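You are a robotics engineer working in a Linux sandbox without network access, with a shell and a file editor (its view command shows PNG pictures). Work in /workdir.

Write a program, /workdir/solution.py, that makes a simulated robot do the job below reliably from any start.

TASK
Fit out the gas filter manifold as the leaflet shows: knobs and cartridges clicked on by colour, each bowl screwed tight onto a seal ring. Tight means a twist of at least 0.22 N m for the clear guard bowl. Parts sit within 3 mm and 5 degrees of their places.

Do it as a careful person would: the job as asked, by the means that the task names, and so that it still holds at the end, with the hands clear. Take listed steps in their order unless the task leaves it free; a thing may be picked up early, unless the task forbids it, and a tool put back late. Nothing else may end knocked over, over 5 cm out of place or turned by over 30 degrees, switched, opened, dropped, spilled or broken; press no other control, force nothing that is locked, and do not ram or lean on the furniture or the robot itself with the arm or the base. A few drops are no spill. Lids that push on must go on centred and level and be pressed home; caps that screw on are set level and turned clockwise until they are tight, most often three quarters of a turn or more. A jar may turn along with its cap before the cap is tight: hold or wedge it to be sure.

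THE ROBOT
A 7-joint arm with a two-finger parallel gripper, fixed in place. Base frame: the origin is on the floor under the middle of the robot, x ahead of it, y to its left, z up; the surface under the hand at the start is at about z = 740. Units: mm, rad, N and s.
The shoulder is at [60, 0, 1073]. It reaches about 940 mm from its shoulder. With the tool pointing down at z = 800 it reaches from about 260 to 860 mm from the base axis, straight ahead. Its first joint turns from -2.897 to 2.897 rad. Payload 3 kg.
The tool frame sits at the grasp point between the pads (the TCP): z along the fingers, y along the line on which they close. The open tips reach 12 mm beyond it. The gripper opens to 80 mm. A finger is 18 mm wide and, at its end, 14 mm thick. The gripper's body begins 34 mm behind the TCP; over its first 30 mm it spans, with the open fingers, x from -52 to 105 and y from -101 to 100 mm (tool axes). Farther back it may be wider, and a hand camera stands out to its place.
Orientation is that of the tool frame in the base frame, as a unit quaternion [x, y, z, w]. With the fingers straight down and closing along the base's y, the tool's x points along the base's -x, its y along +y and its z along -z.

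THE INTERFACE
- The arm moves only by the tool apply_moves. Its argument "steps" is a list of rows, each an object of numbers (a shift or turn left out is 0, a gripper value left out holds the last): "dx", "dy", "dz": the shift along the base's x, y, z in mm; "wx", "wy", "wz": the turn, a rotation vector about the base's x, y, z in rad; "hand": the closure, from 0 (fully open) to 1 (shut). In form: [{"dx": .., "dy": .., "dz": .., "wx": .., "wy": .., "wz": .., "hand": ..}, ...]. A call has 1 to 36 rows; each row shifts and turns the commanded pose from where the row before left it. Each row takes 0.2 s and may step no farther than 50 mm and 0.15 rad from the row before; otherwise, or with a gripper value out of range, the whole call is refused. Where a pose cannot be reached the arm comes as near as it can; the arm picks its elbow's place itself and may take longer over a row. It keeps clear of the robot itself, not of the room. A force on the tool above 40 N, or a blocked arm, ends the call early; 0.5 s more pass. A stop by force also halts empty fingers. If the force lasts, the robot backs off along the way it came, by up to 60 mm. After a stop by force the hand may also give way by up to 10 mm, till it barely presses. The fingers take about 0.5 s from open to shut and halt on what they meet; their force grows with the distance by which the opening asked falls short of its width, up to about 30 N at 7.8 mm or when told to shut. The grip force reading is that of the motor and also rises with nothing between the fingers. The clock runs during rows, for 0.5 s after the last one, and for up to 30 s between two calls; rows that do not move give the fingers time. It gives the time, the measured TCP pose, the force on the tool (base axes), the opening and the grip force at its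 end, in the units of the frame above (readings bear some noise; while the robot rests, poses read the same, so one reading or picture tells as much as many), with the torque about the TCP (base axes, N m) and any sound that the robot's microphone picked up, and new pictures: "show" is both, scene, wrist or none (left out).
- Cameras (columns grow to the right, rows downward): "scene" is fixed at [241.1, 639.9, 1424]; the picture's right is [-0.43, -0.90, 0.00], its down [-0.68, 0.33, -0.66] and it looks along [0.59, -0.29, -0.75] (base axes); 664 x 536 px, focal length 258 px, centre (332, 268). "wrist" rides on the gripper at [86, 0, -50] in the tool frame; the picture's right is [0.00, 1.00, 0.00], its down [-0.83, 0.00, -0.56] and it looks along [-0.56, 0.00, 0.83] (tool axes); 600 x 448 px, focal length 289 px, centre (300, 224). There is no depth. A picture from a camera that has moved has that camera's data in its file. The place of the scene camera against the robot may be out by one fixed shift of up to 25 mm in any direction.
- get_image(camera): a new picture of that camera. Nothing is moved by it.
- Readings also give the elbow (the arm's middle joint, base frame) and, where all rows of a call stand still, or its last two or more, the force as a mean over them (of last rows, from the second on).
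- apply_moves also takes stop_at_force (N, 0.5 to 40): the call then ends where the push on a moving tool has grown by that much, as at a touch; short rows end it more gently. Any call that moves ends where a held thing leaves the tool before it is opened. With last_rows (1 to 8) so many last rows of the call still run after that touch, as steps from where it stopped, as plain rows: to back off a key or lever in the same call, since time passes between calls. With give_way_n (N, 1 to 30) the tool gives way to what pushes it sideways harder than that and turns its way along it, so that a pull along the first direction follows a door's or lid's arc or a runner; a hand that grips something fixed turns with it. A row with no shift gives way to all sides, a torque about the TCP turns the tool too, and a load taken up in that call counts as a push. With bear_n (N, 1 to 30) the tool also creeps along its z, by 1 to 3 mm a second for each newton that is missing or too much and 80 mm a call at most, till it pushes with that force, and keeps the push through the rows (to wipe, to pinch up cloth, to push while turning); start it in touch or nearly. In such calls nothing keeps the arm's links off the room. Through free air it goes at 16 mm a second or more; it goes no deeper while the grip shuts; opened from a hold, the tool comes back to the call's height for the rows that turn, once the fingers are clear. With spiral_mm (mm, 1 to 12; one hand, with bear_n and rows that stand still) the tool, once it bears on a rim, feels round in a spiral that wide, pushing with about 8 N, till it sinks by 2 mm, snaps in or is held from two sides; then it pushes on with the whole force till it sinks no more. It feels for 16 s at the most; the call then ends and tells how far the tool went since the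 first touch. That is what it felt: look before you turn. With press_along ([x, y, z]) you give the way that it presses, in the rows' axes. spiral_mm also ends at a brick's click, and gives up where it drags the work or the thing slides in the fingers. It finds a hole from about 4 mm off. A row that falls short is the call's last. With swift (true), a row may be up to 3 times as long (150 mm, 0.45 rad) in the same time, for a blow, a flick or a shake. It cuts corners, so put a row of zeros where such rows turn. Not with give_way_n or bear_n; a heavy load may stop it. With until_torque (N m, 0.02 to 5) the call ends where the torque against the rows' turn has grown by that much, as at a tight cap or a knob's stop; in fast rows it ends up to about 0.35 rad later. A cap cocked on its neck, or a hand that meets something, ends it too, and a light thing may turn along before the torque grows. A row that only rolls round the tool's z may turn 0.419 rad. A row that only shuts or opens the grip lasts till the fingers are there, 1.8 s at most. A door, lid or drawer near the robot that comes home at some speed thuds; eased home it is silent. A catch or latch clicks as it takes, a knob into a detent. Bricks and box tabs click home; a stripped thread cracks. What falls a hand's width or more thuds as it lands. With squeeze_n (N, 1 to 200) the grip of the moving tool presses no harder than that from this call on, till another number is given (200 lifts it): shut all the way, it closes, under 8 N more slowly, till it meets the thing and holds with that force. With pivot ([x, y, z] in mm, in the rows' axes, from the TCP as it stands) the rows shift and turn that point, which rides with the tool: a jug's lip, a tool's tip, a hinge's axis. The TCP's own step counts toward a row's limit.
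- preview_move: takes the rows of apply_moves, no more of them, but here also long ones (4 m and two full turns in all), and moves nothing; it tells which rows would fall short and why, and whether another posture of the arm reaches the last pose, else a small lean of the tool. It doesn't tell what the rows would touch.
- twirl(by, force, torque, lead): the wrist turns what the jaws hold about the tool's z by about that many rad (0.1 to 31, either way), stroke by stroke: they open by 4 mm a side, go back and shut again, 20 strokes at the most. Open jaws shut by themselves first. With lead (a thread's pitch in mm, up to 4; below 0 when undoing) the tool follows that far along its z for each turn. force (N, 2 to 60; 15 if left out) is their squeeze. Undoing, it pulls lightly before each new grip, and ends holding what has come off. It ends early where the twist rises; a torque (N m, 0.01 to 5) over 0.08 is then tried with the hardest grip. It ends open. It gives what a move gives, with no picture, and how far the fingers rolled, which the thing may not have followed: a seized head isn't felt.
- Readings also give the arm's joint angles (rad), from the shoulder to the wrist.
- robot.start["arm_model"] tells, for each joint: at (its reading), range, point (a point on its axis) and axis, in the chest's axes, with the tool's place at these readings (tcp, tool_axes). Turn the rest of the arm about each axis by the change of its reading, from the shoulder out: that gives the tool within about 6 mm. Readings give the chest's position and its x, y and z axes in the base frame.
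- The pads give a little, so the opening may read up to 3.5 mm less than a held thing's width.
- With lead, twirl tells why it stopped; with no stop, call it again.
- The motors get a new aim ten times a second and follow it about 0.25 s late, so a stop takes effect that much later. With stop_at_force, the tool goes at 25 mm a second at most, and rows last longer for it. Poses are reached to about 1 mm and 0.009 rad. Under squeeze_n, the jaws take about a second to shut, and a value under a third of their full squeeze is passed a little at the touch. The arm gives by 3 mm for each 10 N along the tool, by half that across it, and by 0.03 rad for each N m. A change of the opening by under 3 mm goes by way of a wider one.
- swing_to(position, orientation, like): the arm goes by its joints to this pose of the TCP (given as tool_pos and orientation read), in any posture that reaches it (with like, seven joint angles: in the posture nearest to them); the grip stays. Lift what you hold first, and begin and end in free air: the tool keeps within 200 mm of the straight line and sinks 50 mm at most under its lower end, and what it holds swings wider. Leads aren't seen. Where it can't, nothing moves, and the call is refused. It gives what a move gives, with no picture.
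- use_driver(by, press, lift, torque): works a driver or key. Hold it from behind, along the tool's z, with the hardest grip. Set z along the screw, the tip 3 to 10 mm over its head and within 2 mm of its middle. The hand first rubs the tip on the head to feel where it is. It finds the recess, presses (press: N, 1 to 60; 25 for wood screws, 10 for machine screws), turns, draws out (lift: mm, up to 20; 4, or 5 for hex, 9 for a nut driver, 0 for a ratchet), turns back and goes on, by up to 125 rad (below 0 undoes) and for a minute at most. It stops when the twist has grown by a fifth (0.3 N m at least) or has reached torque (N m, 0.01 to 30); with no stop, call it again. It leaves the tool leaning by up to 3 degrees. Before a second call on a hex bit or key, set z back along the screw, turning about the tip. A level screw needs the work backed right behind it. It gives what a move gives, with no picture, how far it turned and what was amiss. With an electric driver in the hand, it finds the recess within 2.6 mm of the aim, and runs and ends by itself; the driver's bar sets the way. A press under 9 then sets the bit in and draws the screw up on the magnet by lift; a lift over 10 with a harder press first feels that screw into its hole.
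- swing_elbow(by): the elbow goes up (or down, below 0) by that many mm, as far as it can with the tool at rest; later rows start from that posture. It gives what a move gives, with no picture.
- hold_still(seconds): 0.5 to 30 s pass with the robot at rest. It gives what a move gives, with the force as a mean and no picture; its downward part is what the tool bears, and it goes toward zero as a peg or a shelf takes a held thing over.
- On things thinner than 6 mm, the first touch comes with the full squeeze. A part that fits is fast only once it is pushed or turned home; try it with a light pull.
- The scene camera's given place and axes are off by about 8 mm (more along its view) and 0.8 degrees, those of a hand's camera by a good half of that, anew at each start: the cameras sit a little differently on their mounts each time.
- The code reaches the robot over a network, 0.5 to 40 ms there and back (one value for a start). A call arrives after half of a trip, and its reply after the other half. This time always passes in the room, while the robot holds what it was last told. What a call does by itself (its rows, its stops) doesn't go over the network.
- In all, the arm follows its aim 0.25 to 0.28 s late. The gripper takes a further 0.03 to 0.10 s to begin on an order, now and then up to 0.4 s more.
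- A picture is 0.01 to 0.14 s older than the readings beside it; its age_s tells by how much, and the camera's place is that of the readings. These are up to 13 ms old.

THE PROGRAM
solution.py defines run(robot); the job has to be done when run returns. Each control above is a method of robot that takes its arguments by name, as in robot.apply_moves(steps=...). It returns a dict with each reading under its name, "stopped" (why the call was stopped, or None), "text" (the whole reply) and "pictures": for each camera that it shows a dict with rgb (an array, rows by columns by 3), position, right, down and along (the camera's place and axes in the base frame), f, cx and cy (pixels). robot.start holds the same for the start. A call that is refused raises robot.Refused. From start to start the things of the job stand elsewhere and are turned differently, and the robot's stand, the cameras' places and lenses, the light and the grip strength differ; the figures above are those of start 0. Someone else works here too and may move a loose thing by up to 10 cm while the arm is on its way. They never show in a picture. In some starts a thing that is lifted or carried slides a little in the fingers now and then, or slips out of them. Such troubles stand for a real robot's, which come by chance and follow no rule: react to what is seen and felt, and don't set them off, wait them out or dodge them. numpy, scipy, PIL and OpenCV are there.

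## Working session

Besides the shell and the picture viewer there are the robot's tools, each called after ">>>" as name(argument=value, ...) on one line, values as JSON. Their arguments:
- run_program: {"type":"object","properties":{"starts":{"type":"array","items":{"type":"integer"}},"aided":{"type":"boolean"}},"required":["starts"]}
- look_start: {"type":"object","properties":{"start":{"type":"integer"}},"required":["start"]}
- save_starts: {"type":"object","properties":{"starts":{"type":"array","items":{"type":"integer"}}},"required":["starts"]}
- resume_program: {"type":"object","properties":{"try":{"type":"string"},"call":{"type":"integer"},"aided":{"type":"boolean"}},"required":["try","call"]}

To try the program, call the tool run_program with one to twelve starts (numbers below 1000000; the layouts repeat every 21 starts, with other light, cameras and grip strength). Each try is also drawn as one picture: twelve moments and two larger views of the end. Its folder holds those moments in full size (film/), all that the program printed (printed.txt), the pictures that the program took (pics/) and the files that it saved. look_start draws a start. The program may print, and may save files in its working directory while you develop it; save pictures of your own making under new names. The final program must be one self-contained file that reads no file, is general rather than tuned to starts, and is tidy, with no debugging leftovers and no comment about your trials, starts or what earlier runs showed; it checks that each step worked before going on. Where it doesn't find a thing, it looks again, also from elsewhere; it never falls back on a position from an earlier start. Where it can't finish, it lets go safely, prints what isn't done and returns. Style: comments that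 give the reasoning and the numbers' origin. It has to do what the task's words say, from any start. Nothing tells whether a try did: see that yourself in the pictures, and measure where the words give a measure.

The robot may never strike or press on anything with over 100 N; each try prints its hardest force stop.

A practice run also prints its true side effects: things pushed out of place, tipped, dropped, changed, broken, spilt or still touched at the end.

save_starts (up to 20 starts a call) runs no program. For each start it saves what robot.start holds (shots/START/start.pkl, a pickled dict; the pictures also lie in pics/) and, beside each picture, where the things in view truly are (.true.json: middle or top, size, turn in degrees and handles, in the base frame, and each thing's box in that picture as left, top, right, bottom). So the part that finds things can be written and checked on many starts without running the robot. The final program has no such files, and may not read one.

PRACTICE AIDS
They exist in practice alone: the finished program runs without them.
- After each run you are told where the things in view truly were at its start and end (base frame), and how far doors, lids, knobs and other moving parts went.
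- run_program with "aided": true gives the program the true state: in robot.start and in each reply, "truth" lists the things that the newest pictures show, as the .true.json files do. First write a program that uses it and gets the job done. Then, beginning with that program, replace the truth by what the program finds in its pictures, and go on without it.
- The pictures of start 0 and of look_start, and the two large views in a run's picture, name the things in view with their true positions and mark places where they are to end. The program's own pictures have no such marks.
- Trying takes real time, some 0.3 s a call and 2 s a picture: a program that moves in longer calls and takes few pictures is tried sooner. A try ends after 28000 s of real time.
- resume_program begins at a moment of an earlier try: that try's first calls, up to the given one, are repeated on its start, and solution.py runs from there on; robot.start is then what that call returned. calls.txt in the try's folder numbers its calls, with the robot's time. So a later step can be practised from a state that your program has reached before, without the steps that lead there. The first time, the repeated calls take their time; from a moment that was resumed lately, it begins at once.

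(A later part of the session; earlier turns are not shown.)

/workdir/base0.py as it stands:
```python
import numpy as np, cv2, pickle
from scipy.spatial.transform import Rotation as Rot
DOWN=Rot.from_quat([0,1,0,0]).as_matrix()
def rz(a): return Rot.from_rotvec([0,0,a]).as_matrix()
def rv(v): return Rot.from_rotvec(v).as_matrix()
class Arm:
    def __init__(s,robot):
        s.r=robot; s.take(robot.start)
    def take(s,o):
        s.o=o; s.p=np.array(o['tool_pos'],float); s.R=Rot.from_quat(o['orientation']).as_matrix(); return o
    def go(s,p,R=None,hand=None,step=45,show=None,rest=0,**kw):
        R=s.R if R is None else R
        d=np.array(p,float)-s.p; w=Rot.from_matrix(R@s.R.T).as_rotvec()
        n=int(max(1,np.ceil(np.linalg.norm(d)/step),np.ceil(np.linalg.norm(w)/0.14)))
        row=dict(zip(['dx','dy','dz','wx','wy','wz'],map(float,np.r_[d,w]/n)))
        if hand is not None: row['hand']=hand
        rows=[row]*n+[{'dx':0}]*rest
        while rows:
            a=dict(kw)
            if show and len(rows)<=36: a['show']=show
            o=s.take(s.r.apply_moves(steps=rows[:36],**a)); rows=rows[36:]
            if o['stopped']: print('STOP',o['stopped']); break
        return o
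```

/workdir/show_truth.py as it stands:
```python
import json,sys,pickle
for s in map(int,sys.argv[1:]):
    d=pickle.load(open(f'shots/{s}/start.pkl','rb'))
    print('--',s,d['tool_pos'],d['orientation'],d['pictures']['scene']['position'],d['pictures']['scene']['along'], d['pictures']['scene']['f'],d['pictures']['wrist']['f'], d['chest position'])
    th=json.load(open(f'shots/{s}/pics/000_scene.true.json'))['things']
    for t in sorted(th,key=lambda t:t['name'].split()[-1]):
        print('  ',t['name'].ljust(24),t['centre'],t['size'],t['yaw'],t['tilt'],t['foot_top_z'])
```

View /workdir/v/a.png

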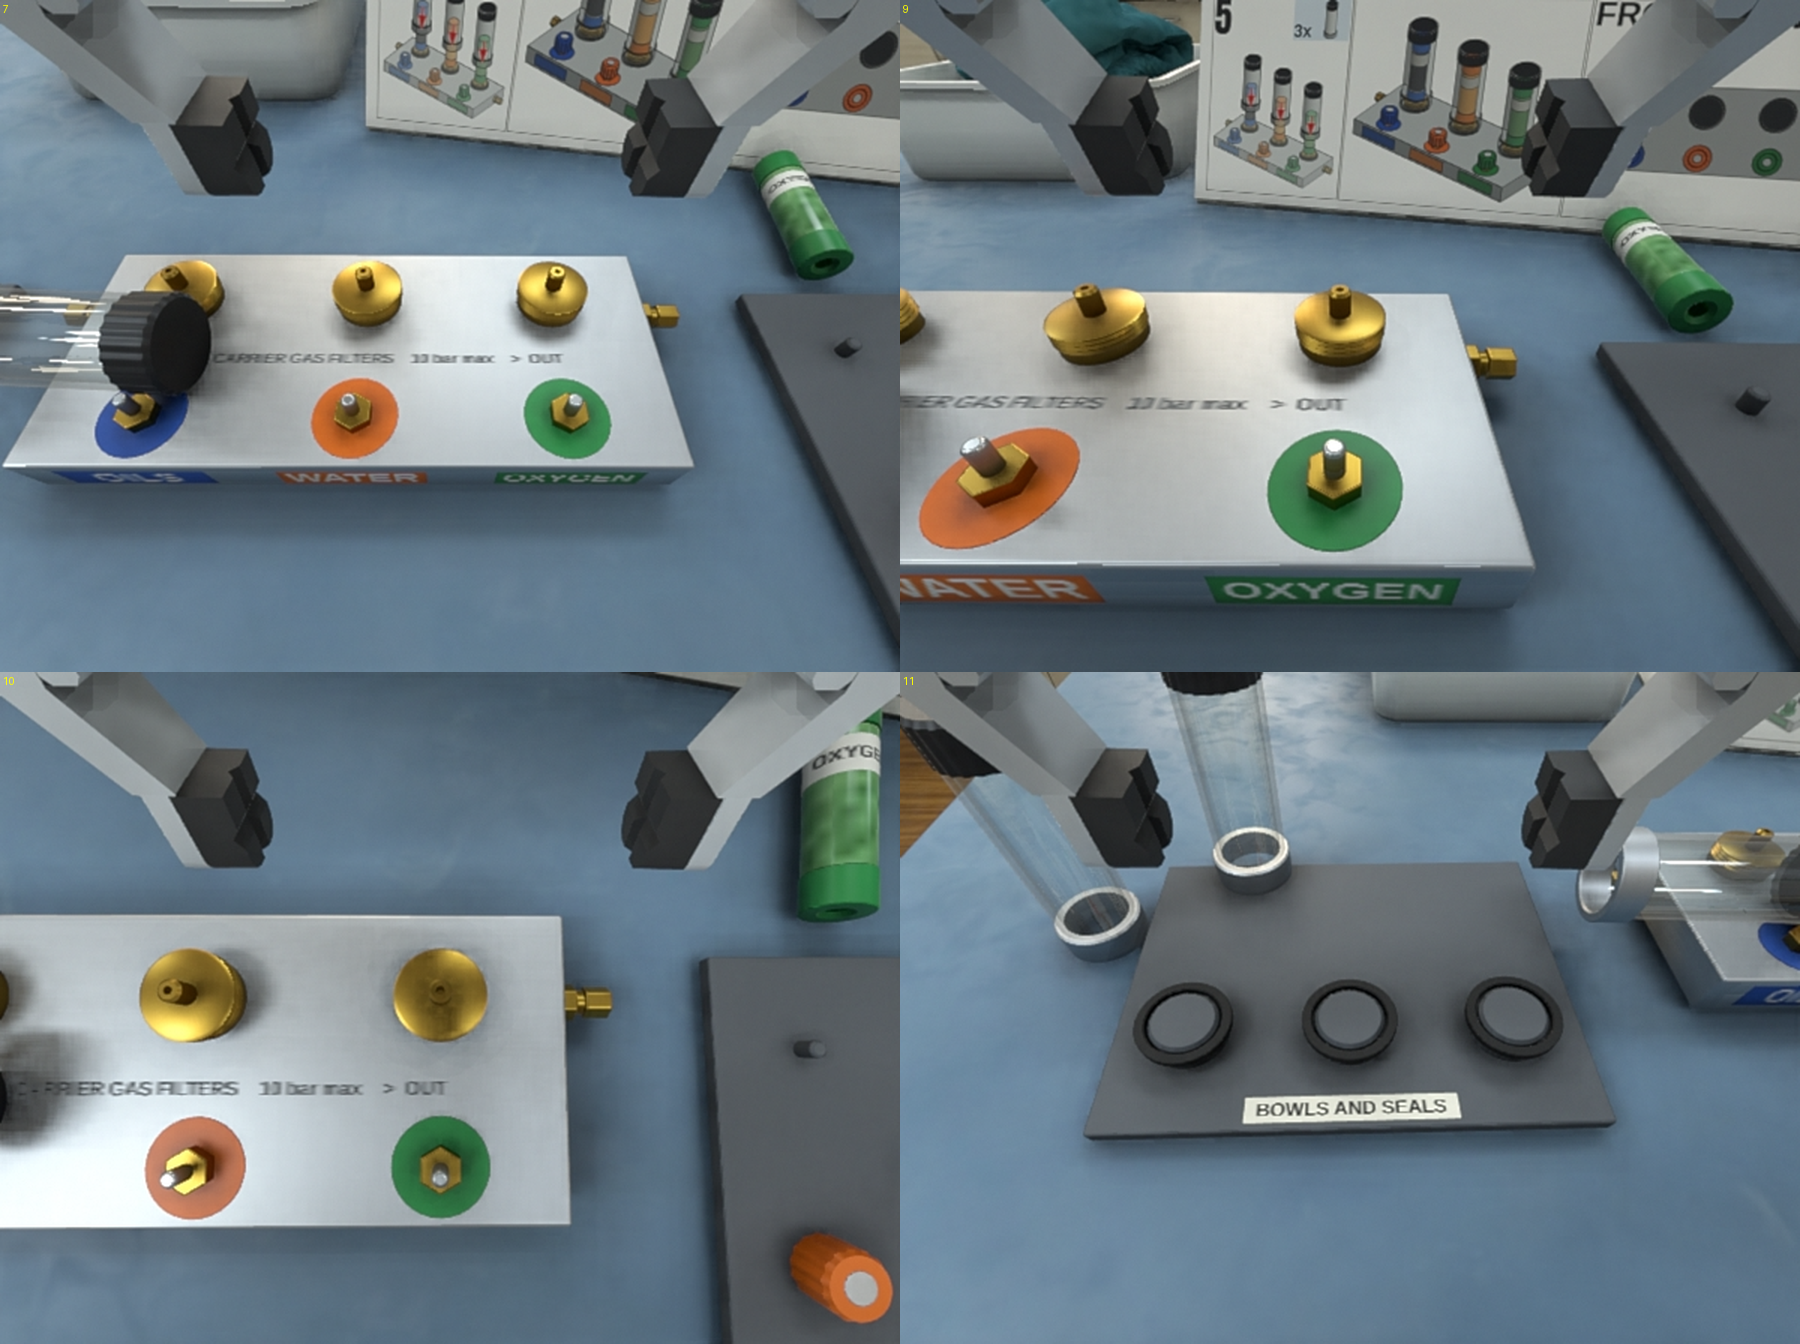

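View /workdir/v/b.png

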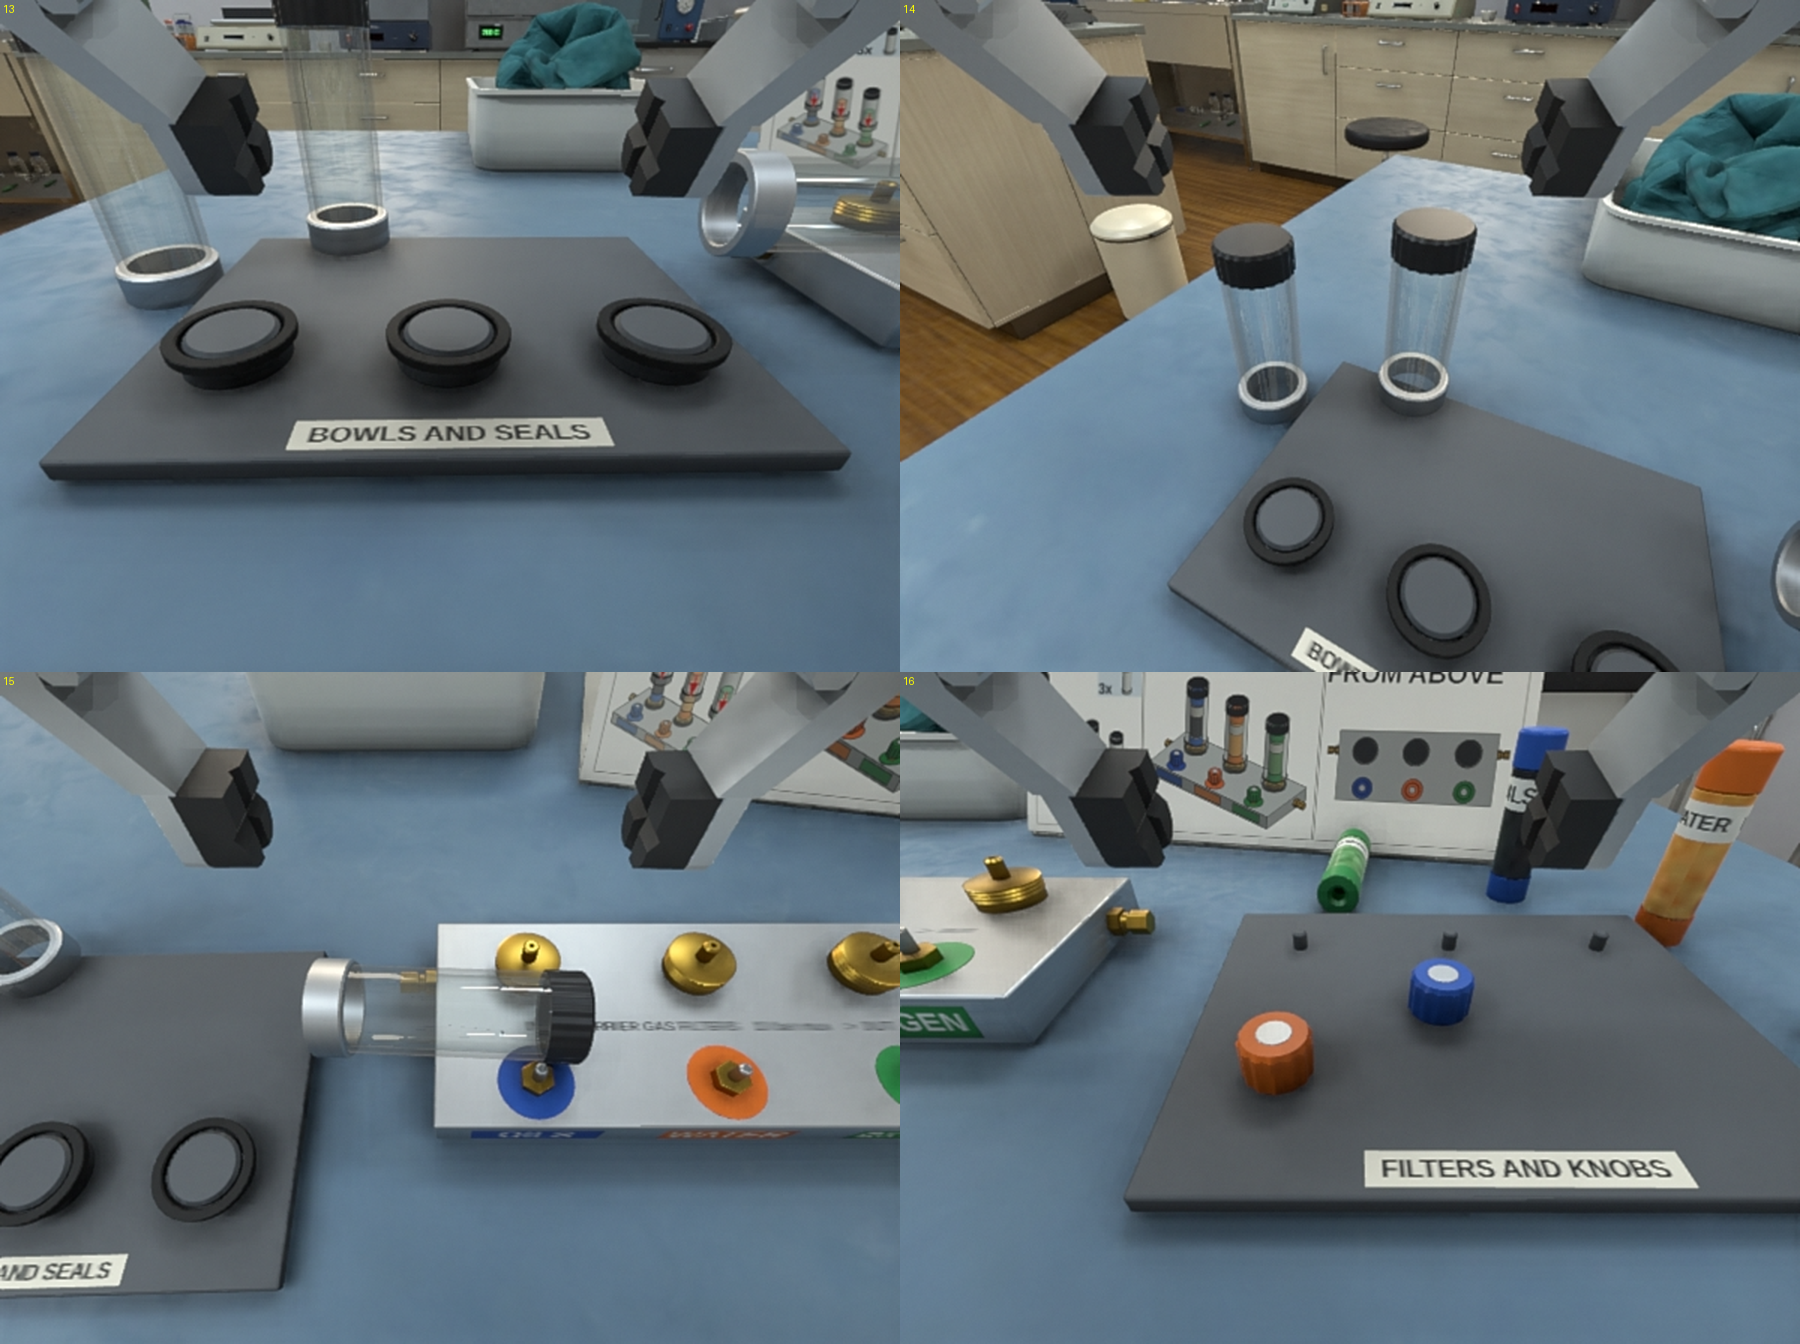

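View /workdir/runs/004_start0/film.png

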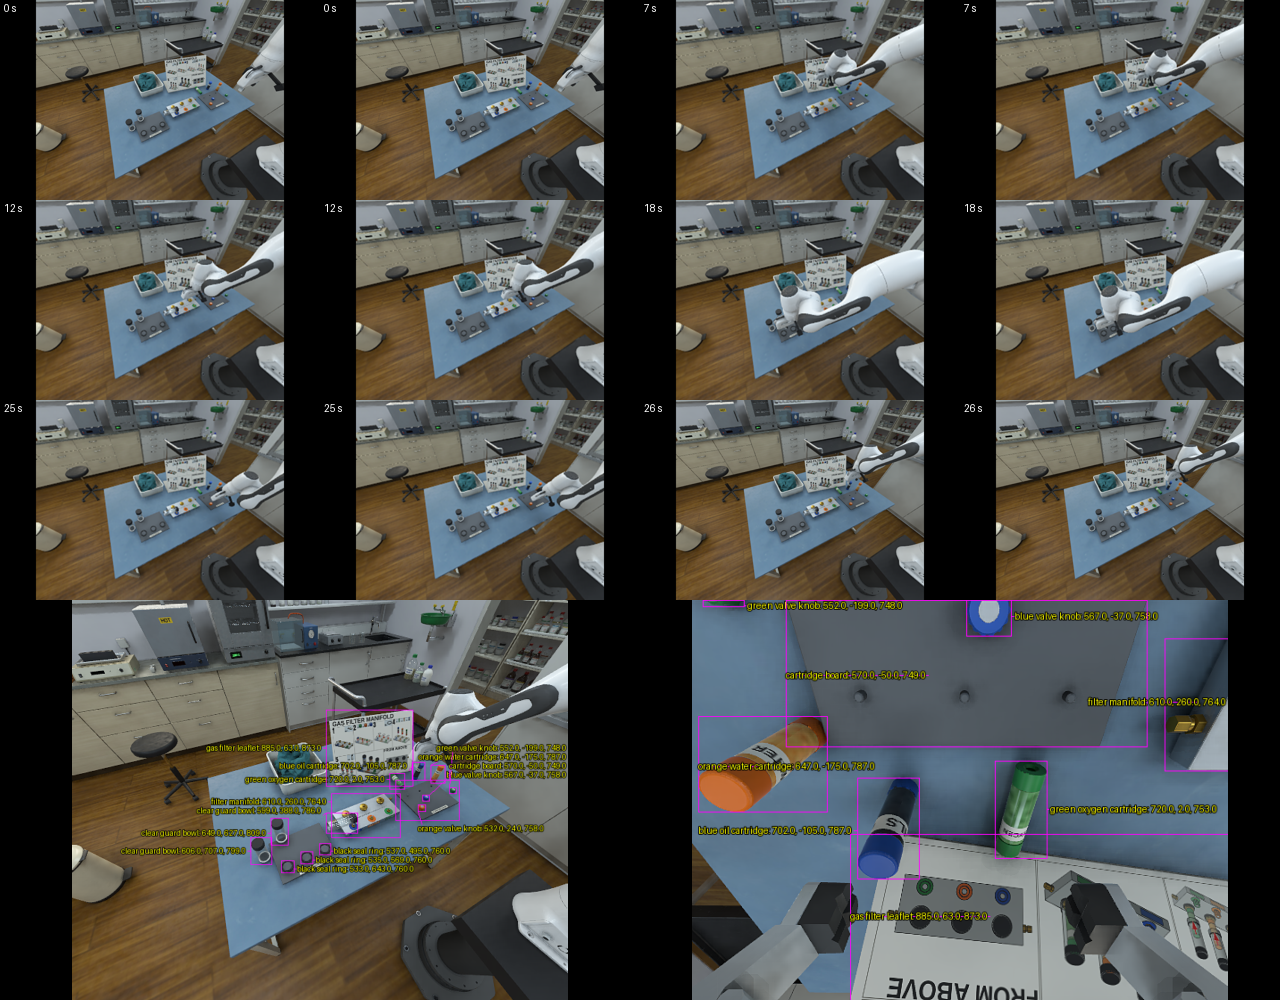

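```bash
cd /workdir; ls runs/004_start0/film; python3 show_truth.py 11 | cut -c1-150; python3 - <<'E'
import json,glob,numpy as np
# all things in the manifold's frame
for s in range(21):
    th={}
    for c in('scene','wrist'):
        for t in json.load(open(f'shots/{s}/pics/000_{c}.true.json'))['things']:
            th[(t['name'],tuple(t['centre']))]=t
    m=[t for t in th.values() if 'manifold' in t['name']]
    print(s,[ (t['centre'],t['yaw']) for t in m], len(th), 'lying:',[(t['name'].split()[0][:2]+t['name'].split()[-1][:4],t['centre'],t['yaw'],t['tilt']) for t in th.values() if t['tilt']], 'maxR',max(int(np.hypot(t['centre'][0]-60,t['centre'][1])) for t in th.values()if 'leaf' not in t['name']), [ (t['name'],t['centre'],t['yaw'],t['size']) for t in th.values() if t['name'].split()[-1] not in 'ring knob cartridge bowl board manifold'.split()])
E
```

```text
00_0s.png
01_0s.png
02_7s.png
03_7s.png
04_12s.png
05_12s.png
06_18s.png
07_18s.png
08_25s.png
09_25s.png
10_26s.png
11_26s.png
-- 11 [419.5, 120.7, 1013.5] [0.0, 1.0, 0.0, 0.0] [ 228.5 -474.1 1268. ] [ 0.2373  0.7313 -0.6394] 320.3 288.8 [-0.4, -0.1, 1073.2]
   cartridge board          [570.0, -150.0, 749.0] [220.0, 170.0, 19.0] -90.0 0 [740.0, 759.0]
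   clear guard bowl         [604.0, 641.0, 762.0] [45.0, 45.0, 119.0] -178.0 91 [734.0, 789.0]
   clear guard bowl         [621.0, 437.0, 809.0] [45.0, 45.0, 119.0] -7.0 0 [750.0, 869.0]
   clear guard bowl         [711.0, 404.0, 799.0] [45.0, 45.0, 119.0] -60.0 0 [740.0, 859.0]
   blue oil cartridge       [580.0, -161.0, 797.0] [26.0, 26.0, 95.0] 25.0 0 [750.0, 845.0]
   orange water cartridge   [585.0, -281.0, 787.0] [26.0, 26.0, 95.0] -87.0 0 [740.0, 835.0]
   green oxygen cartridge   [683.0, -84.0, 787.0] [26.0, 26.0, 95.0] 143.0 0 [740.0, 835.0]
   blue valve knob          [467.0, -140.0, 752.0] [25.0, 25.0, 17.0] -95.0 90 [738.0, 767.0]
   orange valve knob        [553.0, -84.0, 758.0] [25.0, 25.0, 17.0] -122.0 0 [750.0, 767.0]
   green valve knob         [483.0, -284.0, 748.0] [25.0, 25.0, 17.0] -162.0 0 [740.0, 757.0]
   filter manifold          [610.0, 160.0, 764.0] [310.0, 115.0, 48.0] -90.0 0 [740.0, 788.0]
   black seal ring          [528.0, 536.0, 760.0] [43.0, 43.0, 4.0] -91.0 0 [758.0, 762.0]
   black seal ring          [527.0, 462.0, 760.0] [43.0, 43.0, 4.0] -91.0 0 [758.0, 762.0]
   black seal ring          [526.0, 388.0, 760.0] [43.0, 43.0, 4.0] -91.0 0 [758.0, 762.0]
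0 [([610.0, 260.0, 764.0], -90.0)] 14 lying: [('grcart', [720.0, 2.0, 753.0], 84.0, 90), ('clbowl', [599.0, 388.0, 786.0], 174.0, 89)] maxR 893 []
1 [([560.0, 210.0, 764.0], -90.0)] 11 lying: [] maxR 749 []
2 [([560.0, 160.0, 764.0], -90.0)] 14 lying: [] maxR 781 []
3 [([560.0, 160.0, 764.0], -90.0)] 14 lying: [('orknob', [425.0, -88.0, 754.0], 155.0, 31), ('clbowl', [683.0, 490.0, 761.0], -88.0, 91)] maxR 810 []
4 [([544.0, -318.0, 764.0], -135.0)] 14 lying: [('blcart', [404.0, -611.0, 753.0], 46.0, 90), ('clbowl', [924.0, -99.0, 762.0], 47.0, 91)] maxR 869 []
5 [] 10 lying: [('clbowl', [-12.0, 812.0, 761.0], -129.0, 91), ('grcart', [582.0, 414.0, 753.0], 133.0, 90)] maxR 833 []
6 [([610.0, 260.0, 764.0], -90.0)] 14 lying: [('orknob', [465.0, 28.0, 752.0], -89.0, 90)] maxR 874 []
7 [] 13 lying: [('orknob', [476.0, -25.0, 754.0], -162.0, 36)] maxR 901 []
8 [([354.0, 509.0, 764.0], -45.0)] 15 lying: [('orknob', [403.0, 267.0, 753.0], 151.0, 31), ('grcart', [522.0, 474.0, 753.0], -39.0, 90)] maxR 805 []
9 [([610.0, 210.0, 764.0], -90.0)] 14 lying: [('orknob', [474.0, -24.0, 753.0], 49.0, 31)] maxR 905 []
10 [] 13 lying: [('blknob', [595.0, 248.0, 754.0], 150.0, 31), ('clbowl', [363.0, 762.0, 761.0], -75.0, 91)] maxR 858 []
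11 [([610.0, 160.0, 764.0], -90.0)] 14 lying: [('blknob', [467.0, -140.0, 752.0], -95.0, 90), ('clbowl', [604.0, 641.0, 762.0], -178.0, 91)] maxR 840 []
12 [([318.0, 544.0, 764.0], -45.0)] 12 lying: [('clbowl', [188.0, 839.0, 762.0], -43.0, 91)] maxR 848 []
13 [([560.0, 260.0, 764.0], -90.0)] 14 lying: [('orcart', [608.0, -216.0, 753.0], -176.0, 90), ('grknob', [530.0, -169.0, 753.0], 173.0, 31)] maxR 859 []
14 [([389.0, 474.0, 764.0], -45.0)] 14 lying: [] maxR 825 []
15 [([424.0, 509.0, 764.0], -45.0)] 14 lying: [('blknob', [548.0, 194.0, 754.0], -27.0, 32), ('orknob', [493.0, 221.0, 752.0], -37.0, 90), ('clbowl', [265.0, 806.0, 761.0], 129.0, 91)] maxR 862 []
16 [([610.0, 210.0, 764.0], -90.0)] 13 lying: [] maxR 860 []
17 [([389.0, 474.0, 764.0], -45.0)] 14 lying: [('clbowl', [214.0, 826.0, 761.0], 140.0, 91)] maxR 840 []
18 [([560.0, 260.0, 764.0], -90.0)] 15 lying: [] maxR 910 []
19 [([318.0, 544.0, 764.0], -45.0)] 14 lying: [('blcart', [597.0, 361.0, 753.0], 133.0, 90), ('clbowl', [250.0, 778.0, 761.0], -47.0, 91)] maxR 848 []
20 [([610.0, 210.0, 764.0], -90.0)] 15 lying: [] maxR 893 []
```

```bash
cd /workdir; cat base0.py > solution.py; cat >> solution.py <<'E'
def run(robot):
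    a=Arm(robot); log=[]
    def view(target,dist,yaw,tilt):
        R=rz(yaw)@rv([0,-(tilt-0.5934),0])@DOWN
        al=R@np.array([-.56,0,.83]); al/=np.linalg.norm(al)
        p=np.array(target)-al*dist-R@np.array([86,0,-50])
        o=a.go(p,R,show='wrist',rest=2)
        print(np.round(p,1),o['tool_pos'],np.round(Rot.from_matrix(a.R@R.T).as_rotvec(),4))
        log.append(o)
        return o
    m=np.array([560,210,770.])
    for yaw,tilt,d,off in [(0,0.6,260,0),(0,0.1,260,0),(0,0.95,260,0),(0.8,.6,260,0),(1.5,.6,260,0),(-0.8,.6,260,0),(-1.5,.6,260,0),(0,.6,170,0),(0,.6,170,90),(0,.6,170,-90),(0,0.6,400,200),(0,0.6,400,-200),(0,0.3,400,0)]:
        view(m+[0,off,0],d,yaw,tilt)
    view(m+[25,0,0],150,0,1.0)
    view(m+[25,0,0],135,0,1.2)
    view([528,-75,800],260,0,1.1)
    view([528,-75,800],260,1.0,1.1)
    view([545,440,810],260,0,1.1)
    view([545,440,810],260,-.8,1.1)
    o=a.go([450,210,1000],DOWN)
    for h in (0.25,0.5,0.75,1.0,0):
        o=a.take(robot.apply_moves(steps=[{'hand':h}],show='wrist')); log.append(o); print(h,o['gripper_width'],o['gripper_force'],o['t'])
    print(robot.preview_move(steps=[{'dx':500}]))
    print(robot.preview_move(steps=[{'wz':2},{'wz':2}]))
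    print(robot.get_image(camera='wrist').keys())
    pickle.dump(log,open('log.pkl','wb'))
E
python3 - <<'E'
import json,glob,numpy as np
import cv2
W=np.full((1000,1500,3),255,np.uint8)
col={'knob':(0,0,255),'cartridge':(0,160,0),'bowl':(255,0,0),'ring':(0,0,0),'board':(150,150,150),'leaflet':(0,200,200),'manifold':(200,0,200)}
for s in range(26):
    th={}
    for c in('scene','wrist'):
        for t in json.load(open(f'shots/{s}/pics/000_{c}.true.json'))['things']:
            th[(t['name'],tuple(t['centre']))]=t
    m=[t for t in th.values() if 'manifold' in t['name']]
    if not m: continue
    m=m[0]; a=np.radians(m['yaw']+90); R=np.array([[np.cos(a),np.sin(a)],[-np.sin(a),np.cos(a)]])
    px=lambda p:(int(750-p[1]),int(450-p[0]))
    for t in th.values():
        p=R@(np.array(t['centre'][:2])-m['centre'][:2]); k=t['name'].split()[-1]
        if k in('board','manifold','leaflet'):
            b=cv2.boxPoints((px(p),t['size'][:2],-(t['yaw']-m['yaw'])))
            cv2.polylines(W,[b.astype(np.int32)],True,col[k])
        else:
            cv2.circle(W,px(p),int(t['size'][0]/2),col[k],-1 if t['tilt'] else 1); cv2.putText(W,str(s),px(p),0,.35,(90,90,90))
    p=R@(np.array([60,0])-m['centre'][:2]); cv2.circle(W,px(p),5,(0,0,0),-1)
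cv2.imwrite('v/a.png',W[100:])
E
```

```text
(no output)
```

>>> run_program(starts=[1], aided=true)

```text
start 1: the program ran to its end; ended at 53 s after 28 calls; force stops 0; side effects: none; picture: runs/005_start1/film.png
truly, at the start (base frame, mm): blue valve knob middle [482.0, -100.0, 758.0], turned -90.0 degrees; blue oil cartridge middle [528.0, -75.0, 797.0], turned 35.0 degrees; clear guard bowl middle [545.0, 571.0, 809.0], turned 23.0 degrees; orange valve knob middle [478.0, 4.0, 758.0], turned 25.0 degrees; orange water cartridge middle [528.0, -246.0, 787.0], turned 114.0 degrees; clear guard bowl middle [635.0, 466.0, 799.0], turned 5.0 degrees; green valve knob middle [440.0, -156.0, 758.0], turned -173.0 degrees; green oxygen cartridge middle [665.0, -58.0, 787.0], turned -44.0 degrees; clear guard bowl middle [545.0, 440.0, 809.0], turned -93.0 degrees; cartridge board middle [520.0, -100.0, 749.0], turned -90.0 degrees; filter manifold middle [560.0, 210.0, 764.0], turned -90.0 degrees
truly, at the end (base frame, mm): black seal ring middle [470.0, 592.0, 760.0], turned -93.0 degrees; black seal ring middle [466.0, 518.0, 760.0], turned -93.0 degrees; black seal ring middle [462.0, 444.0, 760.0], turned -93.0 degrees; blue valve knob middle [482.0, -100.0, 758.0], turned -90.0 degrees; blue oil cartridge middle [528.0, -75.0, 797.0], turned 35.0 degrees; clear guard bowl middle [545.0, 571.0, 809.0], turned 23.0 degrees; orange valve knob middle [478.0, 4.0, 758.0], turned 25.0 degrees; orange water cartridge middle [528.0, -246.0, 787.0], turned 114.0 degrees; clear guard bowl middle [635.0, 466.0, 799.0], turned 5.0 degrees; green valve knob middle [440.0, -156.0, 758.0], turned -173.0 degrees; green oxygen cartridge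 middle [665.0, -58.0, 787.0], turned -44.0 degrees; clear guard bowl middle [545.0, 440.0, 809.0], turned -93.0 degrees; bowl board middle [504.0, 516.0, 751.0], turned -93.0 degrees; filter manifold middle [560.0, 210.0, 764.0], turned -90.0 degrees
 {}}
{'stopped': None, 'text': 'would fall short: row 1, 2 (row 1: joint 6, 7 at its end (1 is at the shoulder); short by 2.0 mm and 0.489 rad; another posture of the arm reaches the last pose)', 'would fall short': 'row 1, 2 (row 1: joint 6, 7 at its end (1 is at the shoulder); short by 2.0 mm and 0.489 rad; another posture of the arm reaches the last pose)', 'truth': [{'name': 'black seal ring', 'centre': [470.0, 592.0, 760.0], 'size': [43.0, 43.0, 4.0], 'yaw': -93.0, 'tilt': 0, 'foot_top_z': [758.0, 762.0]}, {'name': 'black seal ring', 'centre': [466.0, 518.0, 760.0], 'size': [43.0, 43.0, 4.0], 'yaw': -93.0, 'tilt': 0, 'foot_top_z': [758.0, 762.0]}, {'name': 'black seal ring', 'centre': [462.0, 444.0, 760.0], 'size': [43.0, 43.0, 4.0], 'yaw': -93.0, 'tilt': 0, 'foot_top_z': [758.0, 762.0]}, {'name': 'blue valve knob', 'centre': [482.0, -100.0, 758.0], 'size': [25.0, 25.0, 17.0], 'yaw': -90.0, 'tilt': 0, 'foot_top_z': [750.0, 767.0]}, {'name': 'blue oil cartridge', 'centre': [528.0, -75.0, 797.0], 'size': [26.0, 26.0, 95.0], 'yaw': 35.0, 'tilt': 0, 'foot_top_z': [750.0, 845.0]}, {'name': 'clear guard bowl', 'centre': [545.0, 571.0, 809.0], 'size': [45.0, 45.0, 119.0], 'yaw': 23.0, 'tilt': 0, 'foot_top_z': [750.0, 869.0]}, {'name': 'orange valve knob', 'centre': [478.0, 4.0, 758.0], 'size': [25.0, 25.0, 17.0], 'yaw': 25.0, 'tilt': 0, 'foot_top_z': [750.0, 767.0]}, {'name': 'orange water cartridge', 'centre': [528.0, -246.0, 787.0], 'size': [26.0, 26.0, 95.0], 'yaw': 114.0, 'tilt': 0, 'foot_top_z': [740.0, 835.0]}, {'name':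 'clear guard bowl', 'centre': [635.0, 466.0, 799.0], 'size': [45.0, 45.0, 119.0], 'yaw': 5.0, 'tilt': 0, 'foot_top_z': [740.0, 859.0]}, {'name': 'green valve knob', 'centre': [440.0, -156.0, 758.0], 'size': [25.0, 25.0, 17.0], 'yaw': -173.0, 'tilt': 0, 'foot_top_z': [750.0, 767.0]}, {'name': 'green oxygen cartridge', 'centre': [665.0, -58.0, 787.0], 'size': [26.0, 26.0, 95.0], 'yaw': -44.0, 'tilt': 0, 'foot_top_z': [740.0, 835.0]}, {'name': 'clear guard bowl', 'centre': [545.0, 440.0, 809.0], 'size': [45.0, 45.0, 119.0], 'yaw': -93.0, 'tilt': 0, 'foot_top_z': [750.0, 869.0]}, {'name': 'bowl board', 'centre': [504.0, 516.0, 751.0], 'size': [220.0, 170.0, 22.0], 'yaw': -93.0, 'tilt': 0, 'foot_top_z': [740.0, 762.0]}, {'name': 'filter manifold', 'centre': [560.0, 210.0, 764.0], 'size': [310.0, 115.0, 48.0], 'yaw': -90.0, 'tilt': 0, 'foot_top_z': [740.0, 788.0]}], 'pictures': {}}
dict_keys(['stopped', 'text', 'taken', 'truth', 'pictures'])
```

View /workdir/v/a.png

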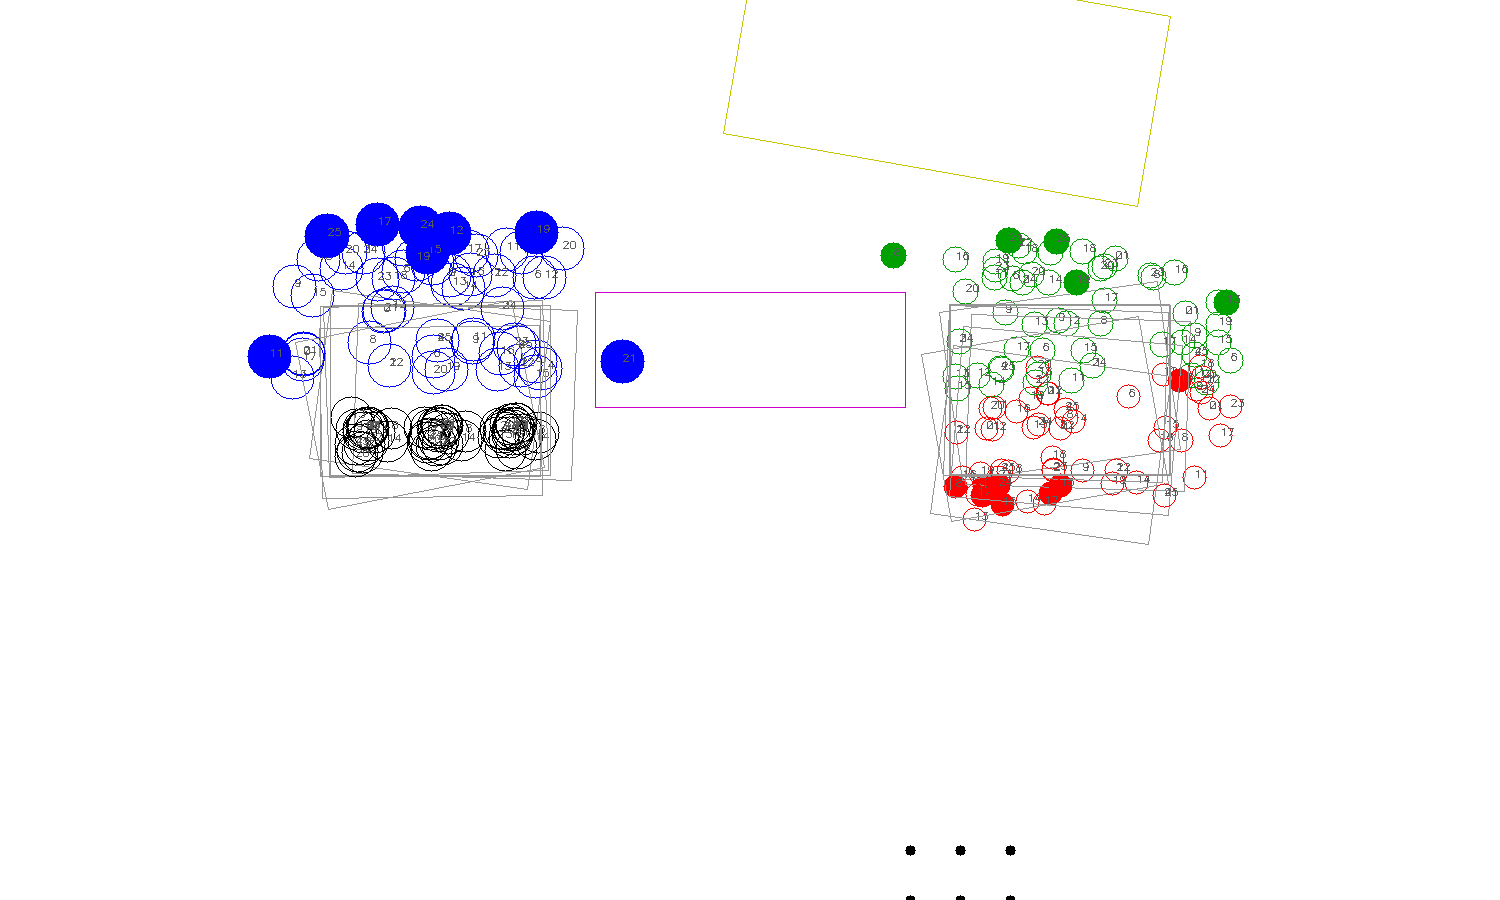

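```bash
cd /workdir; cut -c1-260 runs/005_start1/printed.txt | head -26; cat > cal0.py <<'E'
import pickle,numpy as np,cv2
from scipy.spatial.transform import Rotation as Rot
from scipy.optimize import least_squares
from scipy.ndimage import map_coordinates
log=pickle.load(open('runs/005_start1/log.pkl','rb'))
np.set_printoptions(precision=3,suppress=True,linewidth=160)
def camof(o):
    c=o['pictures']['wrist']; return np.array(c['position']),np.array([c['right'],c['down'],c['along']]).T,c
for o in log[:14]:
    p,C,c=camof(o); R=Rot.from_quat(o['orientation']).as_matrix()
    print(R.T@(p-o['tool_pos']),(R.T@C).T.ravel(),c['age_s'])
E
python3 cal0.py
```

```text
[499.5 210.  935.1] [500.6, 210.9, 934.8] [ 0.004  -0.0014 -0.004 ]
[586.1 210.  943.9] [585.7, 209.0, 945.3] [-0.0024 -0.0005  0.0068]
[446.5 210.  904.4] [443.6, 209.2, 903.4] [0.0059 0.0026 0.0011]
[517.8 166.6 935.1] [519.4, 167.7, 935.2] [-0.0008 -0.0046 -0.0007]
[555.7 149.6 935.1] [557.2, 148.4, 935.0] [-0.0038  0.0004 -0.0014]
[517.8 253.4 935.1] [517.2, 252.5, 933.9] [-0.0036 -0.0049  0.0052]
[555.7 270.4 935.1] [555.4, 272.1, 936.2] [-0.0005  0.0016 -0.0043]
[550.3 210.  860.9] [549.8, 208.9, 860.8] [-0.      0.0066  0.004 ]
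[550.3 300.  860.9] [550.8, 303.8, 860.4] [-0.     -0.0014  0.002 ]
[550.3 120.  860.9] [547.9, 118.7, 860.4] [ 0.     -0.0034 -0.004 ]
[ 420.4  410.  1050.7] [422.2, 407.4, 1052.8] [-0.002   0.0006  0.002 ]
[ 420.4   10.  1050.7] [421.9, 11.8, 1051.3] [0.     0.0006 0.    ]
[ 509.6  210.  1079.4] [509.7, 209.6, 1078.4] [ 0.0073  0.0017 -0.0051]
[557.5 210.  839.1] [556.4, 211.3, 842.5] [-0.0047  0.002   0.0031]
[558.3 210.  826.8] [557.7, 208.9, 824.7] [-0.002  -0.0008 -0.0069]
[395.7 -75.  915.9] [395.2, -72.9, 913.7] [ 0.0048 -0.0052  0.0054]
[ 456.5 -186.3  915.9] [458.6, -189.4, 916.9] [-0.0059  0.0063 -0.0011]
[412.7 440.  925.9] [414.5, 407.1, 922.6] [ 0.0054 -0.0096  0.051 ]
[452.8 534.9 925.9] [414.3, 408.7, 921.7] [ 0.0025 -0.0112  0.8388]
0.25 59.9 0.0 49.1
0.5 39.9 0.0 50.0
0.75 19.8 0.1 51.0
1.0 0.0 29.9 51.9
0 79.8 0.0 53.1
{'stopped': None, 'text': 'would fall short: row 1 (row 1: joint 5, 6 at its end (1 is at the shoulder); short by 461.0 mm and 0.017 rad; no clear posture reaches the last pose from here)', 'would fall short': 'row 1 (row 1: joint 5, 6 at its end (1 is at the 
{'stopped': None, 'text': 'would fall short: row 1, 2 (row 1: joint 6, 7 at its end (1 is at the shoulder); short by 2.0 mm and 0.489 rad; another posture of the arm reaches the last pose)', 'would fall short': 'row 1, 2 (row 1: joint 6, 7 at its end (1 is at 
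[ 86.095  -0.243 -50.891] [ 0.001  1.     0.    -0.828  0.001 -0.561 -0.561  0.001  0.828] 0.025
[ 86.355  -0.253 -50.671] [ 0.001  1.    -0.    -0.827  0.001 -0.563 -0.563  0.001  0.827] 0.032
[ 86.198  -0.092 -50.619] [ 0.001  1.     0.    -0.826  0.001 -0.563 -0.563  0.001  0.826] 0.045
[ 86.305  -0.194 -50.897] [ 0.001  1.    -0.002 -0.826 -0.    -0.563 -0.563  0.002  0.827] 0.053
[ 86.173  -0.118 -50.744] [-0.     1.     0.001 -0.827  0.    -0.562 -0.562 -0.001  0.827] 0.026
[ 85.92   -0.06  -50.688] [ 0.001  1.    -0.    -0.828  0.001 -0.561 -0.561  0.001  0.828] 0.034
[ 85.812   0.243 -51.104] [ 0.001  1.    -0.001 -0.828  0.    -0.561 -0.561  0.001  0.828] 0.031
[ 86.301  -0.155 -50.9  ] [ 0.     1.    -0.002 -0.827 -0.001 -0.563 -0.563  0.001  0.827] 0.028
[ 86.397  -0.327 -50.793] [ 0.001  1.    -0.002 -0.827 -0.    -0.563 -0.563  0.002  0.827] 0.025
[ 86.095  -0.345 -50.863] [ 0.     1.    -0.001 -0.827 -0.    -0.562 -0.562  0.001  0.827] 0.032
[ 86.099  -0.428 -50.517] [-0.     1.    -0.002 -0.827 -0.001 -0.562 -0.562  0.002  0.827] 0.049
[ 86.195  -0.2   -51.018] [ 0.001  1.    -0.001 -0.827  0.001 -0.562 -0.562  0.002  0.827] 0.023
[ 86.179  -0.208 -50.731] [ 0.001  1.     0.    -0.827  0.001 -0.563 -0.563  0.001  0.827] 0.047
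[ 86.206  -0.052 -50.947] [ 0.     1.    -0.    -0.827 -0.    -0.563 -0.563  0.     0.827] 0.044
```

```bash
cd /workdir; cat > cal0.py <<'E'
import pickle,numpy as np,cv2,sys
from scipy.spatial.transform import Rotation as Rot
from scipy.optimize import least_squares
from scipy.ndimage import map_coordinates
log=pickle.load(open('runs/005_start1/log.pkl','rb'))
np.set_printoptions(precision=3,suppress=True,linewidth=160)
def camof(o):
    c=o['pictures']['wrist']; C=np.array([c['right'],c['down'],c['along']]).T
    return np.array(c['position']),Rot.from_matrix(C).as_matrix(),c
def proj(X,o,cal):
    p,C,c=camof(o)
    Y=(X-p)@C; Y=(Y-cal[:3])@Rot.from_rotvec(cal[3:6]).as_matrix()
    u=Y[:,:2]/Y[:,2:]; u=u*(1+cal[7]*(u**2).sum(1,keepdims=True))
    return u*c['f']*(1+cal[6])+[c['cx']-.5+cal[8],c['cy']-.5+cal[9]]
ang=np.linspace(0,2*np.pi,48,endpoint=False); U=np.c_[np.cos(ang),np.sin(ang),0*ang]
def disc(g,k): return np.array([g[2*k],g[2*k+1],g[6]])+g[7]*U
def edges(o,g,cal,k,L):
    im=o['pictures']['wrist']['rgb'].astype(np.float32)
    X=disc(g,k); u=proj(X,o,cal); t=np.roll(u,-1,0)-np.roll(u,1,0); n=np.c_[t[:,1],-t[:,0]]; n/=np.linalg.norm(n,axis=1,keepdims=True)
    if np.sum(n*(u-u.mean(0)))<0:n=-n
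    s=np.arange(-L,L+.01,.25); P=u[:,None]+n[:,None]*s[None,:,None]
    if P.min()<0 or P[...,0].max()>599 or P[...,1].max()>310: return None
    pr=np.stack([map_coordinates(im[...,c],[P[...,1],P[...,0]],order=1) for c in range(3)],-1)
    ch=pr-pr.mean(-1,keepdims=True); d=[np.array([-1,2,-1.]),np.array([1,0,-1.]),np.array([-1,0,1.])][k]
    ch=ch@d; gr=-(ch[:,4:]-ch[:,:-4]); gr=cv2.GaussianBlur(gr,(9,1),2); i=gr.argmax(1).clip(1,gr.shape[1]-2); r=np.arange(len(i))
    a,b,c=gr[r,i-1],gr[r,i],gr[r,i+1]; e=s[i+2]+.25*np.clip(.5*(a-c)/(a-2*b+c-1e-9),-1,1)
    return u+n*e[:,None],n
if __name__=='__main__':
  g=np.array([530,120,530,210,530,300,768,18.]); cal=np.zeros(10)
  for free in ([0,1,2,3,4,5],[0,1,2,3,4,5,6,7],[0,1,2,3,4,5,6,7,8,9],[0,1,2,3,4,5]):
    cal[6:]=0
    for L in (12,8,4,3):
        E=[(o,k,edges(o,g,cal,k,L)) for o in log[:15] for k in range(3)]; E=[e for e in E if e[2] is not None]
        def res(x):
            c=cal.copy(); c[free]=x[8:]
            return np.concatenate([((proj(disc(x[:8],k),o,c)-e[0])*e[1]).sum(1) for o,k,e in E])
        r=least_squares(res,np.r_[g,cal[free]],loss='soft_l1',f_scale=.3,x_scale='jac'); g=r.x[:8]; cal[free]=r.x[8:]
    print(g,cal*[1,1,1,1e3,1e3,1e3,1e3,1e3,1,1],np.median(abs(r.fun)))
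  for (o,k,e),rr in zip(E,r.fun.reshape(len(E),-1)):
    print([i for i in range(15) if log[i] is o][0],k,np.linalg.lstsq(np.c_[e[1],np.ones(48)],rr,rcond=None)[0],end=' | ' if k<2 else '\n')
  pickle.dump((g,cal),open('cal1.pkl','wb'))
E
python3 cal0.py
```

```text
[524.134 122.072 524.08  210.09  524.056 298.052 766.553  17.761] [-0.891  0.075 -8.526  1.168 -1.63   0.583  0.     0.     0.     0.   ] 0.12203160436143298
[524.141 122.057 524.068 210.086 524.055 298.064 766.614  17.761] [-0.892  0.138 -8.549  1.252 -1.629  0.559 -0.711  1.014  0.     0.   ] 0.12294726339794611
[524.145 122.051 524.081 210.086 524.073 298.061 766.626  17.764] [-0.902  0.152 -8.463  3.217 -1.901  0.571 -0.848  1.175 -0.099 -0.576] 0.12188022166951189
[524.134 122.072 524.08  210.09  524.056 298.052 766.553  17.761] [-0.891  0.075 -8.526  1.168 -1.63   0.583  0.     0.     0.     0.   ] 0.12203299298264703
0 0 [-0.128  0.039  0.049] | 0 1 [-0.123  0.065  0.008] | 0 2 [-0.147  0.067  0.044]
1 0 [-0.053 -0.003  0.114] | 1 1 [0.028 0.066 0.047] | 1 2 [0.027 0.129 0.094]
2 0 [ 0.102  0.085 -0.003] | 2 1 [ 0.165  0.171 -0.008] | 2 2 [ 0.142  0.022 -0.073]
3 0 [ 0.042 -0.049  0.063] | 3 1 [0.104 0.031 0.015] | 3 2 [0.037 0.027 0.108]
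4 0 [ 0.079 -0.065  0.096] | 4 1 [0.053 0.055 0.034] | 4 2 [ 0.033 -0.042  0.138]
5 0 [-0.03   0.121  0.064] | 5 1 [0.052 0.054 0.058] | 5 2 [ 0.175 -0.023  0.062]
6 0 [-0.117  0.093  0.156] | 6 1 [-0.154 -0.055  0.023] | 6 2 [-0.096 -0.121 -0.008]
7 0 [ 0.268  0.246 -0.033] | 7 1 [ 0.196  0.259 -0.11 ] | 7 2 [ 0.025  0.313 -0.053]
8 1 [ 0.056 -0.188 -0.094] | 8 2 [-0.016 -0.157 -0.024]
9 0 [ 0.266 -0.074  0.009] | 9 1 [ 0.468 -0.106 -0.057] | 10 0 [-0.153  0.06   0.188] | 10 1 [ 0.011 -0.086  0.028] | 10 2 [-0.051 -0.051  0.118]
11 0 [-0.212 -0.031  0.124] | 11 1 [-0.224 -0.073  0.019] | 11 2 [-0.138 -0.029  0.085]
12 0 [-0.032 -0.116  0.164] | 12 1 [ 0.021 -0.097  0.109] | 12 2 [ 0.07  -0.089  0.132]
13 0 [-0.184 -0.117 -0.278] | 13 1 [-0.29  -0.218 -0.21 ] | 13 2 [-0.114 -0.264 -0.125]
14 1 [-0.413  0.076 -0.297] | 
```

```bash
cd /workdir; cat > ov0.py <<'E'
from cal0 import *
g,cal=pickle.load(open('cal1.pkl','rb'))
def crop(o,c,circles,half,Z=6):
    im=o['pictures']['wrist']['rgb']; u0=proj(np.array([c],float),o,cal)[0]
    x0,y0=int(u0[0]-half[0]),int(u0[1]-half[1])
    M=np.array([[Z,0,-(x0-.5)*Z-.5],[0,Z,-(y0-.5)*Z-.5]],float)
    out=cv2.warpAffine(im,M,(2*half[0]*Z,2*half[1]*Z),flags=cv2.INTER_CUBIC)
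    for (x,y,z,r) in circles:
        u=proj(np.array([x,y,z])+r*U,o,cal)@M[:,:2].T+M[:,2]
        for q in u: cv2.circle(out,(int(round(q[0])),int(round(q[1]))),1,(255,0,255),-1)
    return out[::-1,::-1,::-1]
def fitc(c0,views,free='xyzr',arc=None):
    c=np.array(c0,float); fi=['xyzr'.index(k) for k in free]
    for L in (3,2,1.5):
        E=[]
        for v in views:
            o=log[v]; im=o['pictures']['wrist']['rgb'].astype(np.float32)
            X=c[:3]+c[3]*U; u=proj(X,o,cal); t=np.roll(u,-1,0)-np.roll(u,1,0); n=np.c_[t[:,1],-t[:,0]]; n/=np.linalg.norm(n,axis=1,keepdims=True)
            s=np.arange(-L-.5,L+.51,.25); P=u[:,None]+n[:,None]*s[None,:,None]
            pr=np.stack([map_coordinates(im[...,k],[P[...,1],P[...,0]],order=1) for k in range(3)],-1)
            gr=np.linalg.norm(pr[:,4:]-pr[:,:-4],axis=-1); gr=cv2.GaussianBlur(gr,(5,1),1.5); i=gr.argmax(1)
            ok=(gr.max(1)>12)&(i>0)&(i<gr.shape[1]-1)
            if arc: ok&=(U@(camof(o)[0]-c[:3]))*arc>0
            E.append((o,u+n*s[i+2][:,None],n,ok))
        def res(x):
            d=c.copy(); d[fi]=x
            return np.concatenate([((proj(d[:3]+d[3]*U,o,cal)-e)*n).sum(1)[ok] for o,e,n,ok in E])
        r=least_squares(res,c[fi],loss='cauchy',f_scale=.3); c[fi]=r.x
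    print(c,np.median(abs(r.fun)),len(r.fun)); return c
if __name__=='__main__':
    V=[0,1,2,3,4,5,6,7,13]
    b=fitc([582,210,776,17],V); n=fitc([b[0],210,788,3.5],V); s=fitc([524,210,785,3],V)
    cs=[b,n,s,[b[0],210,766,17],[524,210,771,8]]
    cv2.imwrite('v/a.png',np.hstack([crop(log[v],[560,210,775],cs,(40,70),6) for v in (7,13,14)]))
E
python3 ov0.py
```

```text
[584.432 210.867 775.189  17.702] 0.4579847230408472 229
[583.989 210.3   787.128   3.169] 0.3510340470031567 323
[524.105 210.202 781.747   2.295] 0.26011927827621983 414
```

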